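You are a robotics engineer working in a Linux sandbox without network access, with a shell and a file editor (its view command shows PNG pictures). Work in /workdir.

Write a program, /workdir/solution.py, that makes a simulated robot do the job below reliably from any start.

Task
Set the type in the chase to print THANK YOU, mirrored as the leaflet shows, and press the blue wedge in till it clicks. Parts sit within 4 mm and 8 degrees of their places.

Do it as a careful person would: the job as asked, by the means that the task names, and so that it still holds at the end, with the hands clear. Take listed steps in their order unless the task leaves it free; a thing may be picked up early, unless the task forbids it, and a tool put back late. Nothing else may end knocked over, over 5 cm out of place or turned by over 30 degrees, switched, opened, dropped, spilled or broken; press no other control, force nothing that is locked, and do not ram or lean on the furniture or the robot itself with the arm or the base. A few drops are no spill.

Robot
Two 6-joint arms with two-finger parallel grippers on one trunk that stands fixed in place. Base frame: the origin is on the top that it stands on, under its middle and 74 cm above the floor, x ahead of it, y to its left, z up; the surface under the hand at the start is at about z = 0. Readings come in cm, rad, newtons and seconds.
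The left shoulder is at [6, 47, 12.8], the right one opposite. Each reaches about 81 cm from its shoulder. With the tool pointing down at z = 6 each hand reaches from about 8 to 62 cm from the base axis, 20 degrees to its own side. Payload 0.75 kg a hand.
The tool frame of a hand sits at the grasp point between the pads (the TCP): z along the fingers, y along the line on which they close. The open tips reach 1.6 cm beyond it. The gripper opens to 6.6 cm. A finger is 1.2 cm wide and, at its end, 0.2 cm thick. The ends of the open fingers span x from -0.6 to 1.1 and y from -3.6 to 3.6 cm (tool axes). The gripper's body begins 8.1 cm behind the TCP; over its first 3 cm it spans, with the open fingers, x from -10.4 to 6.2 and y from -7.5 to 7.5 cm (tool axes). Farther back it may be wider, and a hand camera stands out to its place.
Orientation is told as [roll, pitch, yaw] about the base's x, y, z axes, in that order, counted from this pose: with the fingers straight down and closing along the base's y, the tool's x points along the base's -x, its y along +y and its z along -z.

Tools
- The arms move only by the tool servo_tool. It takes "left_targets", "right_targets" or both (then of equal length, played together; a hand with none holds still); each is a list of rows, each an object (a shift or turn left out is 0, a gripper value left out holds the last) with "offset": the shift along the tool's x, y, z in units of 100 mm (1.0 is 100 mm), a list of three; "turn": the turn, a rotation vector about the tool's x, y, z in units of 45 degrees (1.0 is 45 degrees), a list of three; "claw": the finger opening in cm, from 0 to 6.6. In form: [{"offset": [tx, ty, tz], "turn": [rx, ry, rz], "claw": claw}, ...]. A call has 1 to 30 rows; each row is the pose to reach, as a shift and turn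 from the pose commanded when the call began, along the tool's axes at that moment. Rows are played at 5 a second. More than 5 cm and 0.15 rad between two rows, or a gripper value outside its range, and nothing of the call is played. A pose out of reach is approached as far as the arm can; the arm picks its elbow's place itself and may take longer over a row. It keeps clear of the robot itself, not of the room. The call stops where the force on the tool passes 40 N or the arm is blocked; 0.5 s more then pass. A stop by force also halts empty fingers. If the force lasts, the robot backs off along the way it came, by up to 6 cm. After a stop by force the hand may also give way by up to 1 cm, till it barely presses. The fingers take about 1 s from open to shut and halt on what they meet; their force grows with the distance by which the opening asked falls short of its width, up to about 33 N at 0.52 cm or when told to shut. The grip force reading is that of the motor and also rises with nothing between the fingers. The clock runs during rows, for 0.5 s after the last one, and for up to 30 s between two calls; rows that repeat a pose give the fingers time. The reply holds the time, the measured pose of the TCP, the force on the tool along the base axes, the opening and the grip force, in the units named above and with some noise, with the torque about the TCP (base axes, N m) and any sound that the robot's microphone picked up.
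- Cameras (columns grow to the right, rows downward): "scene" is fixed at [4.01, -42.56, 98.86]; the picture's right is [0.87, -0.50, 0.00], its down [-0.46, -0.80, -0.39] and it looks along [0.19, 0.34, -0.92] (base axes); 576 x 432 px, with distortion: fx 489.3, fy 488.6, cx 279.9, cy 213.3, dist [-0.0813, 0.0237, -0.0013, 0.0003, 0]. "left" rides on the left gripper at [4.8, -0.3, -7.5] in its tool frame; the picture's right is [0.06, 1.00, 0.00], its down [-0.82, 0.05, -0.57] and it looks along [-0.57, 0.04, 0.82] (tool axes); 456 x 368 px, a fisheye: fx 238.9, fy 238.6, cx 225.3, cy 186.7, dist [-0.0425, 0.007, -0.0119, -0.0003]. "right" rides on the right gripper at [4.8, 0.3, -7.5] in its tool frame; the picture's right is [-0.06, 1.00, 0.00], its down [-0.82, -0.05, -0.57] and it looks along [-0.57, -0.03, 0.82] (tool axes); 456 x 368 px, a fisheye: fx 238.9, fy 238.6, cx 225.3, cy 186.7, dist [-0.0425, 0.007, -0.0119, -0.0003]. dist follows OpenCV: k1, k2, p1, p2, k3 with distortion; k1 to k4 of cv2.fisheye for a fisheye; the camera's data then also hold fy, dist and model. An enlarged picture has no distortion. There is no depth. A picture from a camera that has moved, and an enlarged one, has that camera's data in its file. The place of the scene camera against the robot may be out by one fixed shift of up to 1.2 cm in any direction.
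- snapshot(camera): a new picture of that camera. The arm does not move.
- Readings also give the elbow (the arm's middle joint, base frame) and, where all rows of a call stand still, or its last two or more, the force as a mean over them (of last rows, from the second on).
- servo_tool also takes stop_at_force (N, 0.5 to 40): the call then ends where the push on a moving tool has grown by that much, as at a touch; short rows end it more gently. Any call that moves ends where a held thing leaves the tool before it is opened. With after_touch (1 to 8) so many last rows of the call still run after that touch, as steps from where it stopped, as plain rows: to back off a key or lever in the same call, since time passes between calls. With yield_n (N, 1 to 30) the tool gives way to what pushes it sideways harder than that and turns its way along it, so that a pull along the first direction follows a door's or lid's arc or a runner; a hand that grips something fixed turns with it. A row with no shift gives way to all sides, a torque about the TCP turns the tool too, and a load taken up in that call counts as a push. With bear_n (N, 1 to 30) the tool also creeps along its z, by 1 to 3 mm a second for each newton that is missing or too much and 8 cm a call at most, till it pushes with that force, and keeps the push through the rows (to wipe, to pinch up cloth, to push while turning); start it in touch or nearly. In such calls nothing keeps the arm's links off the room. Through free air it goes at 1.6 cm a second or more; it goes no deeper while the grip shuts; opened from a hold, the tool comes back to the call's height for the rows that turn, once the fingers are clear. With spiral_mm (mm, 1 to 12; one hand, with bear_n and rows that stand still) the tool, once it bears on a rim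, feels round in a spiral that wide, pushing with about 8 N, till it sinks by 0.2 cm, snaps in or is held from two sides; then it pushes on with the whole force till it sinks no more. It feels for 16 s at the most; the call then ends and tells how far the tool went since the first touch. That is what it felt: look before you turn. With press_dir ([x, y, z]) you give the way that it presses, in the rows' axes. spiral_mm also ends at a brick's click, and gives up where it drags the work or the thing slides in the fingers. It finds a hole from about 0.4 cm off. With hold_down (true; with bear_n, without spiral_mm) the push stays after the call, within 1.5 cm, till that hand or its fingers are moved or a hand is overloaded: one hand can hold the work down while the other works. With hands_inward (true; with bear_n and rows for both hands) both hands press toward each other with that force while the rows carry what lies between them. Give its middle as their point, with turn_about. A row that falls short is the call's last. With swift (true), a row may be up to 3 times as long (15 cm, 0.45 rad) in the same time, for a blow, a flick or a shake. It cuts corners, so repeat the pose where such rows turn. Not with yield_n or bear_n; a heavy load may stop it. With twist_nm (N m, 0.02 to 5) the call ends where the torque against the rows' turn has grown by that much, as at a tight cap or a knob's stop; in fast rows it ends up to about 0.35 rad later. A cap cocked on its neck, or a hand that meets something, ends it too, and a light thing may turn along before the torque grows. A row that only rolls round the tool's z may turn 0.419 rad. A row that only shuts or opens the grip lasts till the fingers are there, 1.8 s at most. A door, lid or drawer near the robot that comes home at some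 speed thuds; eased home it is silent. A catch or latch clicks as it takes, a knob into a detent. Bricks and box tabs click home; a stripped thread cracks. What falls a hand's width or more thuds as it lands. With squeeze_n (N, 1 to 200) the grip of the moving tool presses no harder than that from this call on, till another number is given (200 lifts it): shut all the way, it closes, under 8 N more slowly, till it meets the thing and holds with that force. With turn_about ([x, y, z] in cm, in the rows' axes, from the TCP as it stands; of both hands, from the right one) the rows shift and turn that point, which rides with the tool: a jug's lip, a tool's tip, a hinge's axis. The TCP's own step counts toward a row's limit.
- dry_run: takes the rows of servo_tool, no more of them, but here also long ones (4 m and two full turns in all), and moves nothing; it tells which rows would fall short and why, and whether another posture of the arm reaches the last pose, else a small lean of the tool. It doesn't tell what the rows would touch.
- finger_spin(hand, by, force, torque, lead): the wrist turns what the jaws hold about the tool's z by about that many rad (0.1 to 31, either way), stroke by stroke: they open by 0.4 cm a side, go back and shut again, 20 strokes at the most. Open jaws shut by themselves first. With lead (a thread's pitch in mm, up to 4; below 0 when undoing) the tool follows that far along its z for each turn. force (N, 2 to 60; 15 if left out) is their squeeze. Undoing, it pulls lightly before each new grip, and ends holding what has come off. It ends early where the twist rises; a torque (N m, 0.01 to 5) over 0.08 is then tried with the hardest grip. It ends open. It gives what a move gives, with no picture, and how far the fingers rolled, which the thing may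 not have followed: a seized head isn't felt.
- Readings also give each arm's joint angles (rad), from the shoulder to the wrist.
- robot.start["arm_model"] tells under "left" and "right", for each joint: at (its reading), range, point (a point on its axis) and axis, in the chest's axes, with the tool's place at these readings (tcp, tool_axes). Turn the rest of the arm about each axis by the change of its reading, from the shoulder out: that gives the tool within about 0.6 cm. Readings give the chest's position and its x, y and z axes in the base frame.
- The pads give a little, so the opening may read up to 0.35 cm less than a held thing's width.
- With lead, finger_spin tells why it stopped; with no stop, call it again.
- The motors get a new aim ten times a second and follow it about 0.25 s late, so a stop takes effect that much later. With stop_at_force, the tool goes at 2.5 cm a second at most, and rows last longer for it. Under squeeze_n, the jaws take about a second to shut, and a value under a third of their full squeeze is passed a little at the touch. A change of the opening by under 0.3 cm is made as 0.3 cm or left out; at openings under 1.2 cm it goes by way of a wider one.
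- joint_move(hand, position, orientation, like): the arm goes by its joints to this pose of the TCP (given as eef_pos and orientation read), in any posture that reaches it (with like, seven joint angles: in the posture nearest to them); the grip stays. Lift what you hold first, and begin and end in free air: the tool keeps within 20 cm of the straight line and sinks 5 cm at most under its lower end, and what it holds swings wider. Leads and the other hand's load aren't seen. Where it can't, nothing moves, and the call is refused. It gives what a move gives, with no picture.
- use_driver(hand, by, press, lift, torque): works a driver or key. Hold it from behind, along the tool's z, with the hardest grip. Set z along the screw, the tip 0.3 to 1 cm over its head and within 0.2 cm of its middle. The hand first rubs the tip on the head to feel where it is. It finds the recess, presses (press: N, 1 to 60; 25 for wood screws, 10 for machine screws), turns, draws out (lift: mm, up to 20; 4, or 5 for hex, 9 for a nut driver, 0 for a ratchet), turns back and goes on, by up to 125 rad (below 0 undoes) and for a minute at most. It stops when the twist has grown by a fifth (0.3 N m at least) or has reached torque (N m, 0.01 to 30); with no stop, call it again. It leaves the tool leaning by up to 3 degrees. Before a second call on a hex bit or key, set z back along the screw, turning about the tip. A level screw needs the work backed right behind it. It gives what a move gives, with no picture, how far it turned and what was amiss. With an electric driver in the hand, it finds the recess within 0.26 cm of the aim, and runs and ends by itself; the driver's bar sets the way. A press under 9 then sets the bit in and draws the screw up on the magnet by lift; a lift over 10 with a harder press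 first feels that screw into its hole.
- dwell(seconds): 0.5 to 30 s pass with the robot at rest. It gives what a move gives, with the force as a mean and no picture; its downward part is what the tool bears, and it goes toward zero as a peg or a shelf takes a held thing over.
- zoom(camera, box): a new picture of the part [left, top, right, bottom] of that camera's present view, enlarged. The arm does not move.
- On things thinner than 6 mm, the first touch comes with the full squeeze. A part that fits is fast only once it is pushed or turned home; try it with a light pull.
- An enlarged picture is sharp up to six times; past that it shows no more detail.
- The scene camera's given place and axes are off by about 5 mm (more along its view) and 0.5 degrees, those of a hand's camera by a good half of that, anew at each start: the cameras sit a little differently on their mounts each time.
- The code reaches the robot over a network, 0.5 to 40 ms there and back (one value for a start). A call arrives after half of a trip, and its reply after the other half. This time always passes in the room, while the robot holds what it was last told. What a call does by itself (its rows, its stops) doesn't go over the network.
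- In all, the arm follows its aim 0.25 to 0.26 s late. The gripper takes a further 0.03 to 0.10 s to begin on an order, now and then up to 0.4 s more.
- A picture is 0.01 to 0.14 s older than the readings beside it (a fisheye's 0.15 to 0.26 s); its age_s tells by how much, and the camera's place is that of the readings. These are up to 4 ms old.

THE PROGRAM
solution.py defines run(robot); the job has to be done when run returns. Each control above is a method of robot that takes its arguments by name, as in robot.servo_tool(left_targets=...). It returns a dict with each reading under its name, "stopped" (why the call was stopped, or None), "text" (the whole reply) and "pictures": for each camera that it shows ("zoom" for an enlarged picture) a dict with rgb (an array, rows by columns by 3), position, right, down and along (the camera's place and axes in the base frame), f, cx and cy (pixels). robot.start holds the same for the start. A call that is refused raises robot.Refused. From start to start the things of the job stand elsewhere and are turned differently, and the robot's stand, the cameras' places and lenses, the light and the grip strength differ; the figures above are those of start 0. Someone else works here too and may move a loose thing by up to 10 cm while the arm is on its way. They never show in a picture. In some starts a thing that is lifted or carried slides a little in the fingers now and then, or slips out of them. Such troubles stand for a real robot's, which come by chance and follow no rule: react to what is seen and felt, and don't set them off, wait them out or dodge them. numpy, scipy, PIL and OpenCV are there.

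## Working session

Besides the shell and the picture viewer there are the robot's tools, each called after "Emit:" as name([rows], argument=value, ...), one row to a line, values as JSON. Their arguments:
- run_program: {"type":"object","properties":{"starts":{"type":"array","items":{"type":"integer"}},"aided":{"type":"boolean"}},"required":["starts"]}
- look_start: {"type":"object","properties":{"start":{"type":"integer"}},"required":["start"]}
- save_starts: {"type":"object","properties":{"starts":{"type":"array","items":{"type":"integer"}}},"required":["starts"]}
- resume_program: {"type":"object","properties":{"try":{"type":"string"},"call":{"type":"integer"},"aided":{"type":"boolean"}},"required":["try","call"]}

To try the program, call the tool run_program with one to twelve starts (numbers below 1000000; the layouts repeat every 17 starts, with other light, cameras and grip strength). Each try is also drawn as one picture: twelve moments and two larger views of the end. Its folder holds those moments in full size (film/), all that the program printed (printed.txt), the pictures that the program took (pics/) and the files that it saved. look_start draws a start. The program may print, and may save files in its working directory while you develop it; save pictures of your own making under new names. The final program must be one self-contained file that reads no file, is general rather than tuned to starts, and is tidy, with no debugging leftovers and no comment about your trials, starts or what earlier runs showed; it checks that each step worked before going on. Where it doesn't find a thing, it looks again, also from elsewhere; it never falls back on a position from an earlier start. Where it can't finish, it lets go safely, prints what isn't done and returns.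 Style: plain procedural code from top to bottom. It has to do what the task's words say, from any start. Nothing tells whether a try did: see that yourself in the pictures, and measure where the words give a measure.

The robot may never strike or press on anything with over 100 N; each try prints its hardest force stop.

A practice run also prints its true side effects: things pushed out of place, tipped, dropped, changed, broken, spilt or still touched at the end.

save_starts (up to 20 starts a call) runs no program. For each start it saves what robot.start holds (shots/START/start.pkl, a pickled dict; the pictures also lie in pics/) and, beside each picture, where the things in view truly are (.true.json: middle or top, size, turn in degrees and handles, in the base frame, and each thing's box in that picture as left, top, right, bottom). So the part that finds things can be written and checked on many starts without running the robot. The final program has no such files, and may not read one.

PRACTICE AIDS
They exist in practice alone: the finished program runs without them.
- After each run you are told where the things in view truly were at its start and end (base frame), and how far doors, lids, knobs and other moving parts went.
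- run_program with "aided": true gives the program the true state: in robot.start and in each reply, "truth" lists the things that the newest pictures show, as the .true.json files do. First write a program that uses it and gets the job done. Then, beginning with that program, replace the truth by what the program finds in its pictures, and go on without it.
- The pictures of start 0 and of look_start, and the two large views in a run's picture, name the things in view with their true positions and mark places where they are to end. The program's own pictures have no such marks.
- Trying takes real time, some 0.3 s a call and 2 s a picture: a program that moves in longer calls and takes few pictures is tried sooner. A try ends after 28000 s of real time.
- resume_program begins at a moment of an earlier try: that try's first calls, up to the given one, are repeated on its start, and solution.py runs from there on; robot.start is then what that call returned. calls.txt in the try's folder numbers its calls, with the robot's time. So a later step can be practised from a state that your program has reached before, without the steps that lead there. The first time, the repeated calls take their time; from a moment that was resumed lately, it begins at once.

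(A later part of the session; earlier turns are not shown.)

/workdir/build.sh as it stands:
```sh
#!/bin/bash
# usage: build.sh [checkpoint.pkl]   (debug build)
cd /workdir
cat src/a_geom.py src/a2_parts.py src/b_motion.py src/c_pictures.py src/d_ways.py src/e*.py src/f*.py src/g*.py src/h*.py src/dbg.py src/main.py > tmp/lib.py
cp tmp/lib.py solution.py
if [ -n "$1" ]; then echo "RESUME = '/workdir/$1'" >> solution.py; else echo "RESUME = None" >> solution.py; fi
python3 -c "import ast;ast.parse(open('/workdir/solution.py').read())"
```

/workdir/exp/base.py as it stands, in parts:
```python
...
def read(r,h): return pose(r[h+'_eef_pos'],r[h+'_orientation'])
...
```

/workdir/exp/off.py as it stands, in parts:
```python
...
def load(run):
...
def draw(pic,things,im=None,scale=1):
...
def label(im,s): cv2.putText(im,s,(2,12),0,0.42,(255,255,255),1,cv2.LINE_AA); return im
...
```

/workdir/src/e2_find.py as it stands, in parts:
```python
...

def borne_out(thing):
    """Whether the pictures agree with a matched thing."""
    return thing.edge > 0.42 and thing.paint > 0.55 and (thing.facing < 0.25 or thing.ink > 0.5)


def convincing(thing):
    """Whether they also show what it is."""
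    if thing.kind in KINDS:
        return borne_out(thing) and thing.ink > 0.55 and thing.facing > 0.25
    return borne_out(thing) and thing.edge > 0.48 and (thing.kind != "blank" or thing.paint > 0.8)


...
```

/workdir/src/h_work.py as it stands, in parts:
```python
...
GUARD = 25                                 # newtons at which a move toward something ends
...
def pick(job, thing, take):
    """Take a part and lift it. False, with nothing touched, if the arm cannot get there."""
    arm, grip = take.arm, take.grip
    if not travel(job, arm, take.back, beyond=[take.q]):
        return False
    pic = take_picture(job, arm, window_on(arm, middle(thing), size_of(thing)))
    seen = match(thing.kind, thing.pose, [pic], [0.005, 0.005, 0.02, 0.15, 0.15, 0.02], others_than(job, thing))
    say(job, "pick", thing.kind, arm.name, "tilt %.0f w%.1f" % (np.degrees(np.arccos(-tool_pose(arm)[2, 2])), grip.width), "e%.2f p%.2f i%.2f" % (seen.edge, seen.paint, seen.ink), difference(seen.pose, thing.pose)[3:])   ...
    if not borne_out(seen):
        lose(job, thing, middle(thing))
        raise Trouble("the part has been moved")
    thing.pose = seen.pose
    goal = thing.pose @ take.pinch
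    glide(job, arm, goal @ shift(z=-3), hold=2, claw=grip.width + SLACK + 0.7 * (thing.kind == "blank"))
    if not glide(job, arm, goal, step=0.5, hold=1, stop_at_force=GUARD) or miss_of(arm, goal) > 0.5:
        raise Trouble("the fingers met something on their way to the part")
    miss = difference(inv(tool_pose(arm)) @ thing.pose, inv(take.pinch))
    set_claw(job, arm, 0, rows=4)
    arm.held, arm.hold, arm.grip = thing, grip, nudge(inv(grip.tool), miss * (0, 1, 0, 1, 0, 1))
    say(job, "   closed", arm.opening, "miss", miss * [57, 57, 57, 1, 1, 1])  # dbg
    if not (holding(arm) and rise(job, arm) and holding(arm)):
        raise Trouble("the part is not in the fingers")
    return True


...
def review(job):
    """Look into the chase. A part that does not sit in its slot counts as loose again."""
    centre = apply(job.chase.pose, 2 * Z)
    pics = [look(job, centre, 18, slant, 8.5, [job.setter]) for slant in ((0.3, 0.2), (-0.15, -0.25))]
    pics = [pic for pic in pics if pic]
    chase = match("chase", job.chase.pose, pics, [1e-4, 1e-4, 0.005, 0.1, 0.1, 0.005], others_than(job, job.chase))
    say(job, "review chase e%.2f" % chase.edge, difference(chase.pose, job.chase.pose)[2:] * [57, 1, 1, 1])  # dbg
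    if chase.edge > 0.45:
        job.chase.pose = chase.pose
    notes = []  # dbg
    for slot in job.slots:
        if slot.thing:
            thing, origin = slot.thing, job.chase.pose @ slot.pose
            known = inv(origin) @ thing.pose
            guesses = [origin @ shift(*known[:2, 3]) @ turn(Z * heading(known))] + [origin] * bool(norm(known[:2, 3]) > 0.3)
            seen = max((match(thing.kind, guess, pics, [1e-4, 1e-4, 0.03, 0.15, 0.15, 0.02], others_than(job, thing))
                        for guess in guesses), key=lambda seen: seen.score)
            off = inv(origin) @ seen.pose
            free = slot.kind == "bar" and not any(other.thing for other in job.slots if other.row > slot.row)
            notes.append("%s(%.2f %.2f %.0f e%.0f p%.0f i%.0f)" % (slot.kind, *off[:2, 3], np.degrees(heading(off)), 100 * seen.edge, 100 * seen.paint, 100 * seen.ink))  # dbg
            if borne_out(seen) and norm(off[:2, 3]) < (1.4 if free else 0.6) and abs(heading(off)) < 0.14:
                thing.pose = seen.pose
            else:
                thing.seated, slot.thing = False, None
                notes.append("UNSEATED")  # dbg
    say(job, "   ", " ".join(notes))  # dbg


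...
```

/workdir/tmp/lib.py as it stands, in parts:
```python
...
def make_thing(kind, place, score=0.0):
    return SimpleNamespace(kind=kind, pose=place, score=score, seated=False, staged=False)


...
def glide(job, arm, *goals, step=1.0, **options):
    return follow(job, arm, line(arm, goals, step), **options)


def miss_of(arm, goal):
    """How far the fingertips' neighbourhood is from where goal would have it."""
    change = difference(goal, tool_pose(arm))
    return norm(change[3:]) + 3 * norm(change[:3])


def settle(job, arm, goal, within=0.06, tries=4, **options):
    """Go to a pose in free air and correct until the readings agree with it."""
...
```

```bash
cd /workdir && tail -8 runs/016_start1/log.txt | cut -c1-400; echo; grep -v "CHECKPOINT\|inspected\|review chase" runs/016_start0/log.txt | cut -c1-170 | grep -v "T(" | head -130; tail -2 runs/016_start0/log.txt
```

```text
[1349|c443|p152]    led to [-0.03 -0.15  0.12] now [-0.2  -0.12  0.44] [ 0.25  0.14 -0.04] F [-4.4 -9.4  4.6]
[1350|c444|p152]    led to [-0.08 -0.1  -0.3 ] now [-0.2  -0.02  0.21] [ 0.35  0.49 -0.2 ] F [-2.2  0.4 15.8]
[1352|c445|p152]    led to [-0.08 -0.1  -0.55] now [-0.22 -0.01  0.19] [ 0.34  0.66 -0.18] F [-5.5 -3.6 17.5]
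[1355|c446|p152]   reply: ['heard: snap']
[1355|c446|p152]    led to [-0.08 -0.1  -0.8 ] now [-0.19 -0.07  0.09] [ 0.22  0.66 -0.17] F [-4.5 -3.9 21.3]
[1356|c447|p152]    led to [-0.08 -0.1   0.05] now [-0.18 -0.08  0.1 ] [ 0.01  0.15 -0.25] F [-6.6 -9.7 -0.4]
[1367|c452|p154] review chase e0.74 [-0.03  0.07  0.07  0.  ]
[1367|c452|p154]     T(0.01 -0.06 0 e72 p86 i89) H(0.02 -0.06 -1 e66 p83 i85) A(0.00 -0.07 0 e71 p83 i86) N(0.05 -0.04 -0 e72 p84 i83) K(0.06 -0.05 -0 e58 p77 i83) bar(0.03 -0.11 0 e69 p85 i0) heart(0.01 -0.06 0 e66 p89 i96) Y(0.05 -0.07 0 e67 p90 i88) O(-0.00 -0.06 1 e66 p84 i82) U(0.03 -0.06 0 e65 p91 i82) heart(-0.01 -0.06 -0 e64 p79 i93) wedge(-0.09 -0.16 0 e57 p63 i0)

[67|c19|p11] left 9 of 9 errors [ 0.28  0.13 -0.1  -0.99 -2.27  1.    0.03 -0.06  0.03  0.27  0.12 -0.02] [ 0.11  0.16 -0.29  0.    0.  ] cast [-0.02  0.02] offset [ 0.38
[141|c39|p23] right 9 of 9 errors [ 0.48  0.03 -0.76 -1.54  2.23  2.33 -0.15 -0.52  0.1  -0.18 -0.2   0.04] [ 0.   -0.07 -0.19  1.48  0.07] cast [0.   0.01] offset [2. 0.
[194|c55|p35] found [('chase', [31.0, -18.0], 0), ('wedge', [43.0, -38.0], 0), ('bar', [38.0, -37.0], 0), ('K', [19.0, -11.0], 20), ('Y', [19.0, 10.0], 28), ('A', [43.0, 
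[233|c58|p37]     est T [30.39 12.29  1.91] yaw 175.5 lean 0.0 | true [30.38 12.29  2.  ] 176.0 0 [0.8, 3.1] err [ 0.    0.   -0.09]
[236|c59|p38] pick T left tilt 1 w2.2 e0.84 p0.99 i0.90 [-0.02  0.06  0.03]
[242|c62|p38]    closed 2.08 miss [-0.18  0.02 -0.24  0.07  0.03  0.02]
[254|c65|p38] put T at [32.38 -3.01] tilt 0, left 0
[269|c71|p40]     est T [32.48 -2.93  1.93] yaw 0.3 lean 0.0 | true [32.48 -3.01  2.  ] 0.0 0 [0.8, 3.1] err [-0.    0.08 -0.07]
[281|c75|p41] pick T right tilt 0 w3.0 e0.83 p0.99 i0.89 [-0.    0.06  0.03]
[287|c78|p41]    closed 2.88 miss [-0.01  0.06  0.25 -0.02  0.03  0.04]
[293|c80|p42]    in hand kept 1.21/1.21 e0.72 p0.99 i0.84 [ 0.01 -0.34  0.08  0.07  0.03 -0.06]
[293|c80|p42]     est T [ 33.94 -22.36   5.92] yaw -90.1 lean 0.2 | true [ 33.88 -22.51   5.9 ] -90.0 0 [4.7, 7.1] err [0.06 0.15 0.02]
[300|c83|p42]    led to [-0.35 -0.35  0.1 ] now [-0.39 -0.46  0.05] [-0.13  0.21 -0.16] F [0.1 0.  5.7]
[302|c84|p42]    led to [ 0.2  -0.03  0.1 ] now [-0.05  0.    0.07] [ 0.24  0.12 -0.  ] F [ 7.8 11.3 -3.5]
[327|c92|p46]     est H [ 31.61 -48.41   1.87] yaw -156.8 lean 0.0 | true [ 31.58 -48.41   2.  ] -157.0 0 [0.8, 3.1] err [ 0.02  0.01 -0.13]
[330|c93|p47] pick H right tilt 0 w3.0 e0.76 p1.00 i0.80 [-0.02 -0.01  0.03]
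[336|c96|p47]    closed 2.88 miss [-0.01 -0.04 -0.    0.01  0.06 -0.04]
[343|c98|p48]    in hand kept 1.00/0.98 e0.72 p0.99 i0.60 [-0.03  0.89  0.1  -0.1   0.03  0.02]
[343|c98|p48]     est H [ 33.67 -20.12   5.67] yaw -90.0 lean 0.8 | true [ 33.68 -20.21   5.8 ] -90.0 0 [4.6, 6.9] err [-0.01  0.09 -0.13]
[350|c101|p48]    led to [-0.36 -0.35  0.1 ] now [-0.43 -0.43  0.18] [ 0.07 -0.14  0.04] F [1.7 1.5 5.3]
[352|c102|p48]    led to [ 0.2  -0.03  0.1 ] now [ 0.02 -0.03  0.12] [ 0.13  0.17 -0.07] F [ 6.   7.6 -4.6]
[373|c109|p52]     est A [ 42.85 -49.36   1.92] yaw -153.2 lean 0.0 | true [ 42.88 -49.31   2.  ] -153.0 0 [0.8, 3.1] err [-0.03 -0.05 -0.08]
[376|c110|p53] pick A right tilt 0 w3.0 e0.78 p1.00 i0.84 [0.03 0.04 0.03]
[382|c113|p53]    closed 2.88 miss [-0.03  0.06 -0.16  0.02 -0.09  0.07]
[391|c116|p54]    in hand kept 1.14/1.14 e0.69 p0.98 i0.82 [ 0.03 -0.39 -0.13  0.14  0.05 -0.11]
[391|c116|p54]     est A [ 33.81 -17.56   5.81] yaw -89.8 lean 0.3 | true [ 33.78 -17.71   5.8 ] -90.0 1 [4.6, 6.9] err [0.02 0.15 0.01]
[397|c118|p54]    led to [-0.44 -0.35  0.1 ] now [-0.42 -0.28  0.12] [-0.05  0.16 -0.04] F [1.5 1.7 4.6]
[400|c119|p54]    led to [ 0.2  -0.03  0.1 ] now [-0.05 -0.05  0.27] [0.24 0.59 0.07] F [ 9.9 11.5 -3. ]
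[419|c126|p58]     est N [35.02  6.27  1.96] yaw -91.7 lean 0.0 | true [35.08  6.19  2.  ] -92.0 0 [0.8, 3.1] err [-0.07  0.08 -0.04]
[423|c127|p59] pick N right tilt 17 w3.0 e0.86 p1.00 i0.88 [ 0.01 -0.05  0.01]
[429|c130|p59]    closed 2.88 miss [-0.39  0.22  0.02  0.14  0.04 -0.12]
[436|c133|p59] put N at [32.38 -3.01] tilt 17, left 0
[454|c139|p61]     est N [32.6  -2.84  1.98] yaw -179.9 lean 0.0 | true [32.68 -2.91  2.  ] 0.0 0 [0.8, 3.1] err [-0.08  0.07 -0.02]
[458|c140|p62] pick N right tilt 0 w3.0 e0.80 p0.99 i0.83 [-0.01 -0.03  0.02]
[464|c143|p62]    closed 2.88 miss [ 0.06 -0.16  0.13 -0.03  0.03  0.17]
[479|c147|p63]    in hand kept 1.06/1.08 e0.67 p0.95 i0.77 [-0.1  -0.13  0.12  0.08  0.03 -0.05]
[479|c147|p63]     est N [ 33.68 -15.25   5.81] yaw -89.7 lean 0.2 | true [ 33.58 -15.31   5.9 ] 90.0 0 [4.7, 7.0] err [ 0.1   0.06 -0.09]
[484|c149|p63]    led to [-0.41 -0.35  0.1 ] now [-0.36 -0.35  0.18] [-0.12  0.14  0.15] F [1.2 2.4 4.8]
[487|c150|p63]    led to [ 0.2  -0.03  0.1 ] now [-0.   -0.06  0.17] [0.33 0.05 0.14] F [ 8.  13.1 -2.4]
[509|c157|p67]     est K [ 18.55 -10.8    1.78] yaw -66.7 lean 20.5 | true [ 18.48 -10.91   1.7 ] -68.0 21 [0.0, 3.5] err [0.06 0.11 0.08]
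[513|c158|p68] pick K right tilt 20 w3.0 e0.75 p0.94 i0.83 [-0.01  0.14  0.02]
[519|c161|p68]    closed 2.88 miss [-0.15 -0.01  0.02  0.1   0.08 -0.05]
[525|c163|p69]    in hand SLID 1.03/1.14 e0.70 p0.94 i0.81 [-0.26  1.44  0.29  0.18  0.06 -0.47]
[525|c163|p69]     est K [ 33.8  -12.94   6.03] yaw -89.8 lean 1.1 | true [ 33.78 -13.11   5.7 ] -90.0 1 [4.5, 6.9] err [0.02 0.17 0.33]
[531|c165|p69]    led to [ 0.1  -0.35  0.6 ] now [-0.15 -0.49  0.71] [0.08 0.08 0.18] F [0.8 4.1 6.2]
[533|c166|p69]    led to [0.05 0.1  0.6 ] now [-0.14  0.01  0.63] [ 0.18 -0.03  0.18] F [-9.2 -8.1 -1.2]
[557|c173|p73]     est bar [ 37.81 -36.5    1.61] yaw 73.2 lean 0.0 | true [ 37.78 -36.51   1.6 ] -107.0 0 [0.8, 2.4] err [0.02 0.01 0.01]
[561|c174|p74] pick bar right tilt 0 w1.6 e0.79 p0.99 i0.00 [0.01 0.01 0.  ]
[568|c177|p74]    closed 1.47 miss [ 0.14 -0.2   0.04 -0.02  0.02  0.  ]
[578|c180|p76]    in hand kept 0.65/0.66 e0.76 p0.78 i0.00 [ 0.03  0.21  0.17  0.11  0.03 -0.05]
[578|c180|p76]     est bar [ 30.66 -17.82   5.88] yaw -90.2 lean 4.7 | true [ 30.68 -17.81   5.8 ] 90.0 5 [4.6, 7.1] err [-0.03 -0.01  0.08]
[587|c183|p76]    led to [-0.03 -1.06  0.12] now [-0.04 -1.17  0.09] [ 0.15 -0.04 -0.15] F [-2.2 -1.8  3.8]
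[608|c190|p80]     est heart [ 20.08 -21.59   1.98] yaw 90.5 lean 0.0 | true [ 20.08 -21.71   2.  ] 90.0 0 [0.8, 3.1] err [-0.01  0.13 -0.02]
[612|c191|p81] pick heart right tilt 0 w3.0 e0.77 p0.99 i0.94 [0.01 0.   0.03]
[618|c194|p81]    closed 2.88 miss [-0.11 -0.04  0.38 -0.03 -0.    0.01]
[630|c197|p82]    in hand kept 1.11/1.12 e0.69 p0.97 i0.79 [ 0.31  1.01 -0.13  0.13  0.03 -0.07]
[630|c197|p82]     est heart [ 28.   -22.47   5.89] yaw -89.9 lean 0.9 | true [ 27.98 -22.51   5.9 ] -90.0 1 [4.7, 7.1] err [ 0.02  0.05 -0.01]
[636|c200|p82]    led to [-0.35 -1.47  0.53] now [-0.37 -1.52  0.51] [-0.09 -0.15 -0.1 ] F [2.1 1.  5.6]
[639|c201|p82]    led to [ 0.2  -0.03  0.53] now [-0.06 -0.1   0.51] [-0.1   0.16  0.24] F [ 7.1 11.7 -3.9]
[659|c208|p86]     est Y [18.61 10.    1.78] yaw -90.0 lean 30.1 | true [18.58  9.89  1.7 ] -90.0 30 [0.0, 3.5] err [0.02 0.12 0.08]
[664|c209|p87] pick Y right tilt 17 w2.5 e0.84 p1.00 i0.94 [0.03 0.01 0.02]
[670|c212|p87]    closed 2.37 miss [-0.07  0.1   0.04 -0.01 -0.07  0.09]
[678|c215|p87] put Y at [32.38 -3.01] tilt 13, left 0
[695|c221|p89]     est Y [32.51 -2.75  1.93] yaw -0.2 lean 0.0 | true [32.58 -2.81  2.  ] 0.0 0 [0.8, 3.1] err [-0.07  0.06 -0.07]
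[698|c222|p90] pick Y right tilt 0 w3.0 e0.83 p0.99 i0.87 [ 0.01 -0.04  0.02]
[704|c225|p90]    closed 2.88 miss [ 0.22 -0.15 -0.25 -0.02 -0.03 -0.05]
[711|c227|p91]    in hand kept 0.98/1.00 e0.69 p0.90 i0.66 [ 0.26 -0.43  0.13  0.03  0.05  0.02]
[711|c227|p91]     est Y [ 28.92 -19.73   5.63] yaw -90.1 lean 0.6 | true [ 28.98 -19.81   5.7 ] -90.0 0 [4.5, 6.8] err [-0.07  0.08 -0.07]
[716|c229|p91]    led to [-0.49 -0.43  0.5 ] now [-0.34 -0.35  0.44] [ 0.2  -0.08 -0.  ] F [0.1 2.3 6. ]
[719|c230|p91]    led to [ 0.2  -0.03  0.5 ] now [ 0.02 -0.09  0.53] [0.25 0.34 0.06] F [ 6.9 12.1 -2.8]
[742|c238|p95]     est O [28.75  6.19  2.01] yaw -41.8 lean 0.0 | true [28.78  6.09  2.  ] 138.0 0 [0.8, 3.1] err [-0.04  0.1   0.01]
[754|c241|p96] pick O right tilt 0 w2.2 e0.84 p0.98 i0.88 [ 0.01 -0.03  0.04]
[762|c244|p96]    closed 2.11 miss [-0.13 -0.35 -0.28 -0.23  0.    0.15]
[779|c248|p96] put O at [32.38 -3.01] tilt 0, left 0
[794|c254|p98]     est O [32.4  -3.02  1.94] yaw 179.9 lean 0.0 | true [32.48 -3.01  2.  ] 180.0 0 [0.8, 3.1] err [-0.09 -0.01 -0.06]
[799|c255|p99] pick O right tilt 0 w3.0 e0.80 p0.99 i0.88 [-0.02  0.06  0.04]
[806|c258|p99]    closed 2.88 miss [ 0.07  0.02 -0.04 -0.09  0.06 -0.05]
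[814|c261|p100]    in hand kept 0.94/0.93 e0.69 p0.97 i0.59 [ 0.14  0.4  -0.05 -0.    0.03 -0.01]
[814|c261|p100]     est O [ 29.14 -17.53   5.89] yaw -90.3 lean 0.6 | true [ 29.18 -17.51   5.9 ] -90.0 0 [4.7, 7.0] err [-0.05 -0.01 -0.01]
[819|c263|p100]    led to [-0.41 -0.43  0.52] now [-0.43 -0.33  0.51] [0.1  0.19 0.16] F [0.  2.3 4.9]
[821|c264|p100]    led to [ 0.2  -0.03  0.52] now [-0.   -0.1   0.62] [0.12 0.31 0.22] F [ 6.7 10.3 -2.3]
[850|c274|p104]     est U [42.58  5.9   1.92] yaw -4.5 lean 0.0 | true [42.68  5.89  2.  ] -4.0 0 [0.8, 3.1] err [-0.1   0.02 -0.08]
[854|c275|p105] pick U left tilt 0 w2.2 e0.70 p1.00 i0.93 [0.13 0.04 0.01]
[860|c278|p105]    closed 2.05 miss [ 0.08  0.24  0.19 -0.01 -0.03  0.07]
[864|c280|p105] put U at [32.38 -3.01] tilt 0, left 0
[884|c287|p107]     est U [32.52 -3.11  1.96] yaw -0.3 lean 0.0 | true [32.58 -3.11  2.  ] 0.0 0 [0.8, 3.1] err [-0.07  0.01 -0.04]
[896|c291|p108] pick U right tilt 0 w3.0 e0.81 p0.99 i0.85 [-0.03  0.07  0.02]
[903|c294|p108]    closed 2.88 miss [ 0.08  0.14  0.14 -0.03 -0.04  0.04]
[910|c296|p109]    in hand kept 1.08/1.12 e0.66 p0.99 i0.80 [ 0.06 -0.18 -0.13  0.03  0.04 -0.  ]
[910|c296|p109]     est U [ 29.23 -15.39   5.65] yaw -90.1 lean 0.2 | true [ 29.18 -15.51   5.6 ] -90.0 0 [4.5, 6.8] err [0.05 0.13 0.05]
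[915|c298|p109]    led to [-0.39 -0.43  0.43] now [-0.41 -0.47  0.41] [-0.09  0.02 -0.1 ] F [2.3 2.2 4.6]
[918|c299|p109]    led to [ 0.2  -0.03  0.43] now [-0.06 -0.04  0.51] [0.19 0.43 0.13] F [ 6.5 13.9 -3.3]
[948|c308|p113]     est heart [ 50.11 -43.05   1.13] yaw 177.4 lean 90.0 | true [ 50.18 -43.01   1.2 ] 112.0 90 [0.0, 2.5] err [-0.08 -0.03 -0.07]
[955|c310|p114] pick heart right tilt 0 w2.3 e0.69 p0.99 i0.00 [ 0.01 -0.   -0.  ]
[961|c313|p114]    closed 2.21 miss [ 0.19  0.01 -0.03  0.01 -0.03  0.07]
[973|c316|p114] put heart at [ 45.44 -25.01] tilt 0, left 0
[989|c322|p116]     est heart [ 44.3  -24.9    2.04] yaw -0.1 lean 90.0 | true [ 44.28 -24.91   2.  ] 12.0 90 [0.8, 3.3] err [0.02 0.02 0.04]
[996|c324|p117] pick heart right tilt 32 w3.0 e0.78 p1.00 i0.00 [0.06 0.07 0.02]
[1002|c327|p117]    closed 2.88 miss [ 0.14  0.14 -0.44  0.06  0.03  0.03]
[1018|c331|p117] put heart at [ 44.38 -25.01] tilt 39, left 20
[1034|c338|p119]     est heart [ 44.67 -24.59   1.9 ] yaw 63.1 lean 0.0 | true [ 44.68 -24.61   2.  ] 63.0 0 [0.8, 3.1] err [-0.01  0.02 -0.1 ]
[1039|c339|p120] pick heart right tilt 0 w3.0 e0.82 p0.99 i0.95 [0.01 0.04 0.03]
[1045|c342|p120]    closed 2.88 miss [-0.1   0.12 -0.18 -0.01 -0.02  0.  ]
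[1056|c345|p121]    in hand kept 1.13/1.13 e0.69 p0.91 i0.86 [ 0.25  0.24 -0.17  0.08  0.06 -0.07]
[1056|c345|p121]     est heart [ 29.07 -12.83   5.75] yaw -90.2 lean 0.5 | true [ 29.08 -12.81   5.7 ] -90.0 0 [4.5, 6.9] err [-0.01 -0.02  0.05]
[1063|c347|p121]    led to [ 0.1  -0.39  0.53] now [ 0.03 -0.43  0.66] [-0.14  0.09 -0.02] F [0.9 2.2 5.6]
[1065|c348|p121]    led to [0.05 0.1  0.53] now [-0.01 -0.06  0.49] [ 0.02 -0.08  0.08] F [-10.9 -11.1   0.1]
[1092|c357|p125]     est wedge [ 43.16 -38.05   2.39] yaw 88.0 lean 0.0 | true [ 43.18 -38.01   2.4 ] -92.0 0 [0.8, 4.0] err [-0.03 -0.04 -0.01]
[1096|c358|p126] pick wedge right tilt 0 w4.4 e0.69 p0.94 i0.00 [-0.    0.03  0.  ]
[1102|c361|p126]    closed 4.29 miss [-0.22 -0.2   0.19 -0.09 -0.01 -0.07]
[1112|c364|p128]    in hand kept 0.93/0.91 e0.60 p0.72 i0.00 [-0.21 -1.75  0.14 -0.08  0.04 -0.11]
[1112|c364|p128]     est wedge [ 27.13 -17.76   6.86] yaw -90.3 lean 5.5 | true [ 26.98 -17.81   6.8 ] 90.0 5 [4.6, 8.9] err [0.14 0.05 0.06]
[1120|c367|p128]    led to [-0.03 -0.15  0.12] now [-0.08 -0.1   0.34] [0.18 0.41 0.29] F [-0.2 -0.4  7.8]
[1122|c368|p128]    led to [-0.08 -0.1  -0.3 ] now [-0.19 -0.    0.19] [0.46 0.65 0.31] F [ 1.   0.8 17.8]
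[1124|c369|p128]    led to [-0.08 -0.1  -0.55] now [-0.19  0.02  0.17] [0.51 0.66 0.43] F [-1.  -3.1 21.6]
[1126|c370|p128]   reply: ['heard: snap']
[1126|c370|p128]    led to [-0.08 -0.1  -0.8 ] now [-0.16 -0.02  0.1 ] [0.63 0.66 0.44] F [-2.3 -4.6 26.7]
[1128|c371|p128]    led to [-0.08 -0.1   0.05] now [-0.14 -0.02  0.13] [0.12 0.24 0.52] F [-6.  -9.1 -1.3]
[1138|c376|p130] review chase e0.72 [0.2  0.02 0.04 0.  ]
[1138|c376|p130]     T(-0.00 -0.05 -0 e74 p92 i90) H(0.05 -0.06 0 e66 p92 i86) A(-0.01 -0.05 0 e65 p91 i88) N(0.07 -0.07 -0 e71 p90 i86) K(0.01 -0.06 0 e68 p89 i85) bar(-0.01 -0.11 -0 e73 p88 i0) heart(0.02 -0.09 1 e67 p98 i96) Y(0.04 -0.12 0 e65 p96 i91) O(0.02 -0.06 1 e68 p96 i84) U(0.05 -0.06 0 e69 p97 i85) heart(-0.01 -0.08 0 e69 p93 i93) wedge(-0.11 -0.16 0 e54 p63 i0)
```

```bash
cd /workdir && export OMP_NUM_THREADS=1 OPENBLAS_NUM_THREADS=1 && cat exp/mont.py && cat > exp/show.py <<'E'
exec(open('/workdir/exp/off.py').read())
L,job,pics=load(sys.argv[1])
ims=[]
for a in sys.argv[2:]:
    p=pics[int(a)-1]
    th=[make_thing(k,q) for k,q,s in p.info['things'] if not (p.info['held'] and k==p.info['held'][0])] if os.environ.get('D') else []
    im=draw(p,th); s=420/im.shape[1]
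    ims.append(label(cv2.resize(im,None,fx=s,fy=s,interpolation=cv2.INTER_AREA),a))
H=max(i.shape[0] for i in ims)
ims=[cv2.copyMakeBorder(i,0,H-i.shape[0],0,420-i.shape[1],0) for i in ims]
while len(ims)%3 and len(ims)>3: ims.append(ims[0]*0)
cv2.imwrite('tmp/a.png',np.vstack([np.hstack(ims[i:i+3]) for i in range(0,len(ims),3)]))
E
python3 exp/show.py 016_start1 73 77 56 141 152 154
```

```text
import cv2, numpy as np, sys, glob
def mont(ims,n,out='/workdir/tmp/a.png',size=None):
    if size is None: size=(ims[0].shape[1],ims[0].shape[0])
    ims=[cv2.resize(i,size,interpolation=cv2.INTER_AREA) for i in ims]
    while len(ims)%n: ims.append(np.zeros_like(ims[0]))
    cv2.imwrite(out,np.vstack([np.hstack(ims[i:i+n]) for i in range(0,len(ims),n)]))
if __name__=='__main__':
    n=int(sys.argv[1]); s=int(sys.argv[2])
    mont([cv2.imread(f) for f in sys.argv[3:]],n,size=(s,s))
```

View /workdir/tmp/a.png

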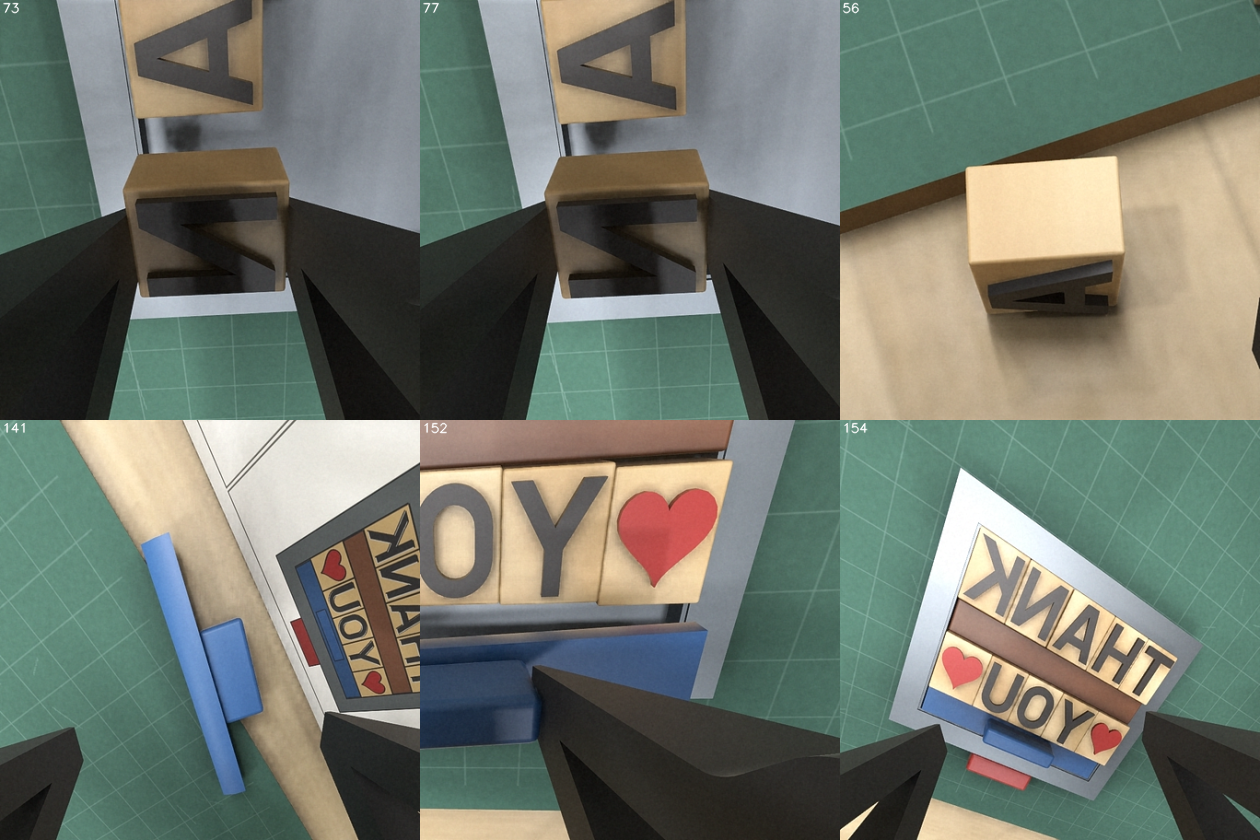

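```bash
cd /workdir && python3 - <<'E'
def sub(p,*pairs):
    s=open(p).read()
    for a,b in pairs:
        assert s.count(a)==1,(p,a,s.count(a))
        s=s.replace(a,b)
    open(p,'w').write(s)
sub('src/e2_find.py',('''def borne_out(thing):
    """Whether the pictures agree with a matched thing."""
    return thing.edge > 0.42 and thing.paint > 0.55 and (thing.facing < 0.25 or thing.ink > 0.5)''','''def borne_out(thing, ink=0.25):
    """Whether the pictures agree with a matched thing."""
    return thing.edge > 0.42 and thing.paint > 0.45 and (thing.facing < 0.25 or thing.ink > ink)'''),
('''        return borne_out(thing) and thing.ink > 0.55 and thing.facing > 0.25
    return borne_out(thing) and thing.edge > 0.48 and (thing.kind != "blank" or thing.paint > 0.8)''','''        return borne_out(thing, 0.55) and thing.paint > 0.55 and thing.facing > 0.25
    return thing.edge > 0.48 and thing.paint > (0.8 if thing.kind == "blank" else 0.55)'''))
sub('src/h_work.py',('''    if not glide(job, arm, goal, step=0.5, hold=1, stop_at_force=GUARD) or miss_of(arm, goal) > 0.5:
''','''    settle(job, arm, goal, within=0.13, tries=3, step=0.5, stop_at_force=GUARD)
    if miss_of(arm, goal) > 0.4:
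'''),('if borne_out(seen) and norm(off','if borne_out(seen, 0.5) and norm(off'))
E
cat > exp/sub.py <<'E'
def sub(p,*pairs):
    p='/workdir/src/'+p
    s=open(p).read()
    for a,b in pairs:
        assert s.count(a)==1,(p,a,s.count(a))
        s=s.replace(a,b)
    open(p,'w').write(s)
E
./build.sh
```

```text
(no output)
```

Emit:
run_program(starts=[2,3,4,5,6,7,8,9], aided=true)

```text
start 2: the program ran to its end; ended at 1018 s after 581 calls; force stops 0; side effects: none; picture: runs/017_start2/film.png
truly, at the start (base frame, cm): letter t type block middle [28.6, 0.5, 2.0], turned -85.0 degrees; letter h type block middle [25.0, -48.3, 2.0], turned 2.0 degrees; letter a type block middle [17.3, -37.1, 1.7], turned 149.0 degrees; letter n type block middle [34.7, 0.1, 2.0], turned -144.0 degrees; letter k type block middle [21.8, -29.4, 2.0], turned 63.0 degrees; heart type block middle [34.9, -7.2, 2.0], turned -27.0 degrees; letter y type block middle [27.3, 12.5, 2.0], turned -49.0 degrees; letter o type block middle [21.6, 3.4, 2.0], turned 180.0 degrees; letter u type block middle [36.0, 11.7, 2.0], turned 50.0 degrees; heart type block middle [41.5, 4.4, 2.0], turned -118.0 degrees; walnut spacing bar middle [39.9, -19.6, 1.6], turned 82.0 degrees; blue locking wedge middle [42.3, -38.0, 2.4], turned -92.0 degrees; steel chase middle [29.3, -18.0, 1.6], turned -90.0 degrees; type project board middle [32.5, -18.0, 0.4], turned -90.0 degrees; letter v type block middle [23.0, -4.5, 2.0], turned -86.0 degrees; letter l type block middle [29.2, -31.5, 2.0], turned -176.0 degrees
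truly, at the end (base frame, cm): letter t type block middle [33.3, -22.9, 2.3], turned -90.0 degrees; letter h type block middle [33.3, -20.6, 2.3], turned 90.0 degrees; letter a type block middle [33.3, -18.2, 2.3], turned -90.0 degrees; letter n type block middle [33.3, -15.8, 2.3], turned 90.0 degrees; letter k type block middle [33.3, -13.4, 2.3], turned -90.0 degrees; heart type block middle [28.7, -22.8, 2.3], turned -90.0 degrees; letter y type block middle [28.6, -20.3, 2.3], turned -90.0 degrees; letter o type block middle [28.7, -17.9, 2.3], turned -90.0 degrees; letter u type block middle [28.7, -15.7, 2.3], turned -90.0 degrees; heart type block middle [28.7, -13.4, 2.3], turned -90.0 degrees; walnut spacing bar middle [31.0, -18.1, 1.9], turned -90.0 degrees; blue locking wedge middle [26.2, -18.0, 2.7], turned 90.0 degrees; letter e type block middle [23.0, -43.9, 2.0], turned 1.0 degrees; letter l type block middle [29.2, -31.5, 2.0], turned -176.0 degrees; steel chase middle [29.4, -18.0, 1.6], turned -90.0 degrees; type project board middle [32.5, -18.0, 0.4], turned -90.0 degrees
THANK YOU is set and the wedge has clicked in
real time 924 cpu 84

start 3: the program ran to its end; ended at 547 s after 298 calls; force stops 0; side effects: none; picture: runs/017_start3/film.png
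truly, at the start (base frame, cm): letter t type block middle [35.5, 10.2, 2.0], turned 104.0 degrees; letter h type block middle [15.6, -36.9, 1.1], turned -100.0 degrees; letter a type block middle [16.8, -23.1, 1.6], turned -35.0 degrees; letter n type block middle [27.0, 23.3, 2.0], turned 154.0 degrees; letter k type block middle [42.6, -32.9, 2.0], turned -102.0 degrees; heart type block middle [17.9, -17.8, 1.8], turned 53.0 degrees; letter y type block middle [17.2, 17.4, 1.6], turned -50.0 degrees; letter o type block middle [17.1, 23.5, 1.2], turned 166.0 degrees; letter u type block middle [38.2, 18.8, 2.0], turned -20.0 degrees; heart type block middle [18.6, -12.6, 2.0], turned -25.0 degrees; walnut spacing bar middle [36.5, -28.0, 1.6], turned -88.0 degrees; blue locking wedge middle [40.6, -10.0, 1.6], turned -105.0 degrees; steel chase middle [29.3, -8.0, 1.6], turned -90.0 degrees; type project board middle [32.5, -8.0, 0.4], turned -90.0 degrees; letter l type block middle [29.2, -21.5, 2.0], turned -176.0 degrees; letter v type block middle [23.0, 5.5, 2.0], turned -86.0 degrees
truly, at the end (base frame, cm): letter t type block middle [33.1, -12.8, 2.3], turned -90.0 degrees; letter h type block middle [15.6, -36.9, 1.1], turned -100.0 degrees; letter a type block middle [16.8, -23.1, 1.6], turned -35.0 degrees; letter n type block middle [27.0, 23.3, 2.0], turned 154.0 degrees; letter k type block middle [42.6, -32.9, 2.0], turned -102.0 degrees; heart type block middle [17.9, -17.8, 1.8], turned 53.0 degrees; letter y type block middle [17.2, 17.4, 1.6], turned -50.0 degrees; letter o type block middle [17.1, 23.5, 1.2], turned 166.0 degrees; letter u type block middle [38.2, 18.8, 2.0], turned -20.0 degrees; heart type block middle [18.6, -12.6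, 2.0], turned -25.0 degrees; walnut spacing bar middle [36.5, -28.0, 1.6], turned -88.0 degrees; blue locking wedge middle [40.6, -10.0, 1.6], turned -105.0 degrees; letter e type block middle [23.0, -33.9, 2.0], turned 1.0 degrees; letter l type block middle [29.2, -21.5, 2.0], turned -176.0 degrees
stopping: the H is not to be found
not set: H, A, N, K, bar, heart, Y, O, U, heart, wedge
real time 568 cpu 83

start 4: the program ran to its end; ended at 2271 s after 1230 calls; force stops 0; side effects: none; picture: runs/017_start4/film.png
truly, at the start (base frame, cm): letter t type block middle [13.3, 26.6, 2.0], turned 21.0 degrees; letter h type block middle [6.7, -31.8, 1.2], turned -20.0 degrees; letter a type block middle [33.9, -23.5, 2.0], turned 11.0 degrees; letter n type block middle [21.8, 19.6, 2.0], turned 27.0 degrees; letter k type block middle [25.4, -27.9, 2.0], turned -73.0 degrees; heart type block middle [5.9, -18.9, 1.2], turned 70.0 degrees; letter y type block middle [7.9, 26.7, 1.8], turned 59.0 degrees; letter o type block middle [16.2, 33.3, 2.0], turned 99.0 degrees; letter u type block middle [7.1, -10.7, 1.6], turned -80.0 degrees; heart type block middle [25.2, 28.9, 2.0], turned 165.0 degrees; walnut spacing bar middle [28.3, -3.1, 1.6], turned -93.0 degrees; blue locking wedge middle [37.0, -2.4, 1.1], turned -91.0 degrees; letter e type block middle [13.0, -23.9, 2.0], turned 1.0 degrees
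truly, at the end (base frame, cm): letter t type block middle [23.3, -3.1, 2.3], turned -90.0 degrees; letter h type block middle [23.3, -0.8, 2.3], turned -90.0 degrees; letter a type block middle [23.3, 1.6, 2.3], turned -90.0 degrees; letter n type block middle [23.3, 4.0, 2.3], turned -90.0 degrees; letter k type block middle [23.3, 6.4, 2.3], turned -90.0 degrees; heart type block middle [18.7, 6.5, 2.3], turned -90.0 degrees; letter y type block middle [18.6, -0.5, 2.3], turned -90.0 degrees; letter o type block middle [18.6, 1.9, 2.3], turned 90.0 degrees; letter u type block middle [18.7, 4.1, 2.3], turned -90.0 degrees; heart type block middle [18.6, -3.0, 2.3], turned -90.0 degrees; walnut spacing bar middle [20.9, 1.8, 1.9], turned 90.0 degrees; blue locking wedge middle [16.3, 1.8, 2.7], turned 90.0 degrees; letter e type block middle [13.0, -23.9, 2.0], turned 1.0 degrees
setting the H: the fingers met something on their way to the part
setting the U: the left arm was stopped
setting the U: the fingers met something on their way to the part
setting the heart: no way to move the heart
setting the heart: no way to move the heart
setting the heart: no way to move the heart
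setting the heart: no way to move the heart
setting the heart: no way to move the heart
setting the heart: no way to move the heart
setting the heart: no way to move the heart
setting the heart: no way to move the heart
setting the wedge: the wedge does not go into its place
setting the wedge: the wedge does not go into its place
setting the wedge: the wedge does not click
setting the wedge: the wedge does not go into its place
THANK YOU is set and the wedge has clicked in
real time 1812 cpu 193

start 5: the program ran to its end; ended at 572 s after 311 calls; force stops 0; side effects: none; picture: runs/017_start5/film.png
truly, at the start (base frame, cm): letter t type block middle [25.1, 13.4, 2.0], turned 133.0 degrees; letter h type block middle [37.5, -52.8, 1.1], turned -51.0 degrees; letter a type block middle [42.0, -47.0, 2.0], turned 135.0 degrees; letter n type block middle [16.1, 7.7, 1.2], turned 88.0 degrees; letter k type block middle [23.0, -31.5, 2.0], turned -88.0 degrees; heart type block middle [21.9, -37.0, 2.0], turned -43.0 degrees; letter y type block middle [33.8, 13.4, 2.0], turned -19.0 degrees; letter o type block middle [25.1, 6.5, 2.0], turned -34.0 degrees; letter u type block middle [20.0, -20.7, 2.0], turned 170.0 degrees; heart type block middle [24.5, 0.2, 2.0], turned -107.0 degrees; walnut spacing bar middle [36.5, -38.0, 1.6], turned -88.0 degrees; blue locking wedge middle [43.9, -36.2, 1.6], turned 87.0 degrees; letter v type block middle [23.0, -4.5, 2.0], turned -86.0 degrees; steel chase middle [29.3, -18.0, 1.6], turned -90.0 degrees; type project board middle [32.5, -18.0, 0.4], turned -90.0 degrees; letter l type block middle [29.2, -31.5, 2.0], turned -176.0 degrees
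truly, at the end (base frame, cm): letter t type block middle [33.1, -22.9, 2.3], turned -90.0 degrees; letter h type block middle [37.5, -52.8, 1.1], turned -51.0 degrees; letter a type block middle [42.0, -47.0, 2.0], turned 135.0 degrees; letter n type block middle [16.1, 7.7, 1.2], turned 88.0 degrees; letter k type block middle [23.0, -31.5, 2.0], turned -88.0 degrees; heart type block middle [21.9, -37.0, 2.0], turned -43.0 degrees; letter y type block middle [33.8, 13.4, 2.0], turned -19.0 degrees; letter o type block middle [25.1, 6.5, 2.0], turned -34.0 degrees; letter u type block middle [20.0, -20.7, 2.0], turned 170.0 degrees; heart type block middle [24.5, 0.2, 2.0], turned -107.0 degrees; walnut spacing bar middle [36.5, -38.0, 1.6], turned -88.0 degrees; blue locking wedge middle [43.9, -36.2, 1.6], turned 87.0 degrees; letter e type block middle [23.0, -43.9, 2.0], turned 1.0 degrees; letter l type block middle [29.2, -31.5, 2.0], turned -176.0 degrees; steel chase middle [29.3, -18.0, 1.6], turned -90.0 degrees; type project board middle [32.5, -18.0, 0.4], turned -90.0 degrees
stopping: the H is not to be found
not set: H, A, N, K, bar, heart, Y, O, U, heart, wedge
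real time 575 cpu 94

start 6: the program ran to its end; ended at 1200 s after 674 calls; force stops 0; side effects: none; picture: runs/017_start6/film.png
truly, at the start (base frame, cm): letter t type block middle [35.4, 12.1, 2.0], turned -77.0 degrees; letter h type block middle [33.0, -35.1, 2.0], turned -180.0 degrees; letter a type block middle [29.6, -26.2, 2.0], turned -76.0 degrees; letter n type block middle [17.2, -13.2, 1.6], turned 48.0 degrees; letter k type block middle [20.8, -25.3, 2.0], turned -174.0 degrees; heart type block middle [16.9, -31.4, 1.6], turned -119.0 degrees; letter y type block middle [20.6, 19.8, 2.0], turned 78.0 degrees; letter o type block middle [36.7, 22.6, 2.0], turned -8.0 degrees; letter u type block middle [20.1, 25.2, 1.6], turned 127.0 degrees; heart type block middle [19.3, 14.4, 2.0], turned -105.0 degrees; walnut spacing bar middle [36.5, -28.0, 1.6], turned -88.0 degrees; blue locking wedge middle [42.5, -18.6, 1.6], turned -6.0 degrees; steel chase middle [29.3, -8.0, 1.6], turned -90.0 degrees; type project board middle [32.5, -8.0, 0.4], turned -90.0 degrees; letter l type block middle [29.2, -21.5, 2.0], turned -176.0 degrees; letter v type block middle [23.0, 5.5, 2.0], turned -86.0 degrees
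truly, at the end (base frame, cm): letter t type block middle [33.2, -13.0, 2.3], turned -90.0 degrees; letter h type block middle [33.2, -10.8, 2.3], turned -90.0 degrees; letter a type block middle [33.2, -8.3, 2.3], turned -90.0 degrees; letter n type block middle [33.2, -5.8, 2.3], turned -90.0 degrees; letter k type block middle [33.2, -3.4, 2.3], turned -90.0 degrees; heart type block middle [28.6, -12.9, 2.3], turned -90.0 degrees; letter y type block middle [28.6, -10.4, 2.3], turned -90.0 degrees; letter o type block middle [28.6, -8.1, 2.3], turned -90.0 degrees; letter u type block middle [28.6, -5.9, 2.3], turned -90.0 degrees; heart type block middle [28.6, -3.5, 2.3], turned -90.0 degrees; walnut spacing bar middle [30.9, -8.2, 1.9], turned 90.0 degrees; blue locking wedge middle [26.2, -8.1, 2.7], turned 90.0 degrees; letter e type block middle [23.0, -33.9, 2.0], turned 1.0 degrees; letter l type block middle [29.2, -21.5, 2.0], turned -176.0 degrees
setting the heart: the block sits too deep in the fingers
THANK YOU is set and the wedge has clicked in
real time 1038 cpu 106

start 7: the program ran to its end; ended at 201 s after 121 calls; force stops 0; side effects: none; picture: runs/017_start7/film.png
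truly, at the start (base frame, cm): letter t type block middle [17.1, 14.4, 1.5], turned 78.0 degrees; letter h type block middle [18.6, -26.9, 2.0], turned -165.0 degrees; letter a type block middle [33.7, -49.2, 2.0], turned -134.0 degrees; letter n type block middle [15.3, -8.8, 1.2], turned -158.0 degrees; letter k type block middle [28.5, -46.4, 2.0], turned -101.0 degrees; heart type block middle [42.9, -42.2, 2.0], turned 66.0 degrees; letter y type block middle [38.3, 12.2, 2.0], turned 28.0 degrees; letter o type block middle [31.7, 13.3, 2.0], turned 103.0 degrees; letter u type block middle [30.4, 3.9, 2.0], turned 127.0 degrees; heart type block middle [24.9, 11.9, 2.0], turned 65.0 degrees; walnut spacing bar middle [36.5, -38.0, 1.6], turned -88.0 degrees; blue locking wedge middle [41.3, -25.8, 1.6], turned -96.0 degrees; letter v type block middle [23.0, -4.5, 2.0], turned -86.0 degrees; steel chase middle [29.3, -18.0, 1.6], turned -90.0 degrees; type project board middle [32.5, -18.0, 0.4], turned -90.0 degrees; letter l type block middle [29.2, -31.5, 2.0], turned -176.0 degrees
truly, at the end (base frame, cm): letter t type block middle [17.1, 14.4, 1.5], turned 78.0 degrees; letter h type block middle [18.6, -26.9, 2.0], turned -165.0 degrees; letter a type block middle [33.7, -49.2, 2.0], turned -134.0 degrees; letter n type block middle [15.3, -8.8, 1.2], turned -158.0 degrees; letter k type block middle [28.5, -46.4, 2.0], turned -101.0 degrees; heart type block middle [42.9, -42.2, 2.0], turned 66.0 degrees; letter y type block middle [38.3, 12.2, 2.0], turned 28.0 degrees; letter o type block middle [31.7, 13.3, 2.0], turned 103.0 degrees; letter u type block middle [30.4, 3.9, 2.0], turned 127.0 degrees; heart type block middle [24.9, 11.9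, 2.0], turned 65.0 degrees; walnut spacing bar middle [36.5, -38.0, 1.6], turned -88.0 degrees; blue locking wedge middle [41.3, -25.8, 1.6], turned -96.0 degrees; letter e type block middle [23.0, -43.9, 2.0], turned 1.0 degrees; letter l type block middle [29.2, -31.5, 2.0], turned -176.0 degrees; steel chase middle [29.3, -18.0, 1.6], turned -90.0 degrees; type project board middle [32.5, -18.0, 0.4], turned -90.0 degrees
stopping: the right camera does not make out the mat
not set: T, H, A, N, K, bar, heart, Y, O, U, heart, wedge
real time 149 cpu 5

start 8: the program ran to its end; ended at 1247 s after 696 calls; force stops 0; side effects: none; picture: runs/017_start8/film.png
truly, at the start (base frame, cm): letter t type block middle [31.2, -2.2, 2.0], turned 175.0 degrees; letter h type block middle [37.0, -42.1, 2.0], turned 148.0 degrees; letter a type block middle [27.1, -46.3, 1.6], turned 8.0 degrees; letter n type block middle [29.1, 10.4, 2.0], turned 45.0 degrees; letter k type block middle [20.8, -28.9, 2.0], turned 172.0 degrees; heart type block middle [29.1, -37.1, 2.0], turned 21.0 degrees; letter y type block middle [28.7, 3.5, 2.0], turned -164.0 degrees; letter o type block middle [34.0, 5.2, 2.0], turned 168.0 degrees; letter u type block middle [24.5, 21.8, 1.1], turned 104.0 degrees; heart type block middle [39.4, 14.1, 2.0], turned -15.0 degrees; walnut spacing bar middle [41.0, -32.6, 1.6], turned 152.0 degrees; blue locking wedge middle [43.2, -18.0, 1.6], turned 94.0 degrees; letter v type block middle [23.0, 0.5, 2.0], turned -86.0 degrees; steel chase middle [29.3, -13.0, 1.6], turned -90.0 degrees; type project board middle [32.5, -13.0, 0.4], turned -90.0 degrees; letter l type block middle [29.2, -26.5, 2.0], turned -176.0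 degrees
truly, at the end (base frame, cm): letter t type block middle [33.3, -17.9, 2.3], turned -90.0 degrees; letter h type block middle [33.3, -15.7, 2.3], turned -90.0 degrees; letter a type block middle [33.3, -13.2, 2.3], turned -90.0 degrees; letter n type block middle [33.2, -10.8, 2.3], turned 90.0 degrees; letter k type block middle [33.2, -8.4, 2.3], turned -90.0 degrees; heart type block middle [28.7, -17.8, 2.3], turned -90.0 degrees; letter y type block middle [28.7, -15.3, 2.3], turned -90.0 degrees; letter o type block middle [28.7, -13.0, 2.3], turned 90.0 degrees; letter u type block middle [28.6, -10.8, 2.3], turned -90.0 degrees; heart type block middle [28.6, -8.4, 2.3], turned -90.0 degrees; walnut spacing bar middle [31.0, -13.1, 1.9], turned -90.0 degrees; blue locking wedge middle [26.2, -13.1, 2.7], turned -90.0 degrees; letter e type block middle [23.0, -38.9, 2.0], turned 1.0 degrees; letter l type block middle [29.2, -26.5, 2.0], turned -176.0 degrees
THANK YOU is set and the wedge has clicked in
real time 1043 cpu 102

start 9: the program ran to its end; ended at 1262 s after 718 calls; force stops 0; side effects: none; picture: runs/017_start9/film.png
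truly, at the start (base frame, cm): letter t type block middle [40.0, 17.3, 2.0], turned -69.0 degrees; letter h type block middle [39.5, -39.0, 2.0], turned -137.0 degrees; letter a type block middle [47.5, -36.9, 1.7], turned -100.0 degrees; letter n type block middle [16.7, 7.8, 1.2], turned 12.0 degrees; letter k type block middle [30.7, 8.7, 2.0], turned 54.0 degrees; heart type block middle [17.3, -37.3, 1.6], turned -79.0 degrees; letter y type block middle [20.0, 23.3, 2.0], turned -75.0 degrees; letter o type block middle [26.1, 22.4, 2.0], turned -80.0 degrees; letter u type block middle [32.7, 21.3, 2.0], turned -73.0 degrees; heart type block middle [35.9, 4.7, 2.0], turned 162.0 degrees; walnut spacing bar middle [48.3, -22.1, 0.8], turned 85.0 degrees; blue locking wedge middle [38.0, -21.7, 1.6], turned 135.0 degrees; letter v type block middle [23.0, 5.5, 2.0], turned -86.0 degrees; steel chase middle [29.3, -8.0, 1.6], turned -90.0 degrees; type project board middle [32.5, -8.0, 0.4], turned -90.0 degrees; letter l type block middle [29.2, -21.5, 2.0], turned -176.0 degrees
truly, at the end (base frame, cm): letter t type block middle [33.2, -12.9, 2.3], turned -90.0 degrees; letter h type block middle [33.2, -10.6, 2.3], turned 90.0 degrees; letter a type block middle [33.2, -8.2, 2.3], turned -90.0 degrees; letter n type block middle [33.2, -5.8, 2.3], turned -90.0 degrees; letter k type block middle [33.2, -3.4, 2.3], turned -90.0 degrees; heart type block middle [28.6, -12.7, 2.3], turned -90.0 degrees; letter y type block middle [28.6, -10.3, 2.3], turned -90.0 degrees; letter o type block middle [28.6, -7.9, 2.3], turned -90.0 degrees; letter u type block middle [28.6, -5.7, 2.3], turned -90.0 degrees; heart type block middle [28.5, -3.3, 2.3],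 turned -90.0 degrees; walnut spacing bar middle [30.9, -8.0, 1.9], turned -90.0 degrees; blue locking wedge middle [26.2, -8.0, 2.7], turned -90.0 degrees; letter e type block middle [23.0, -33.9, 2.0], turned 1.0 degrees; letter l type block middle [29.2, -21.5, 2.0], turned -176.0 degrees
THANK YOU is set and the wedge has clicked in
real time 1110 cpu 101
```

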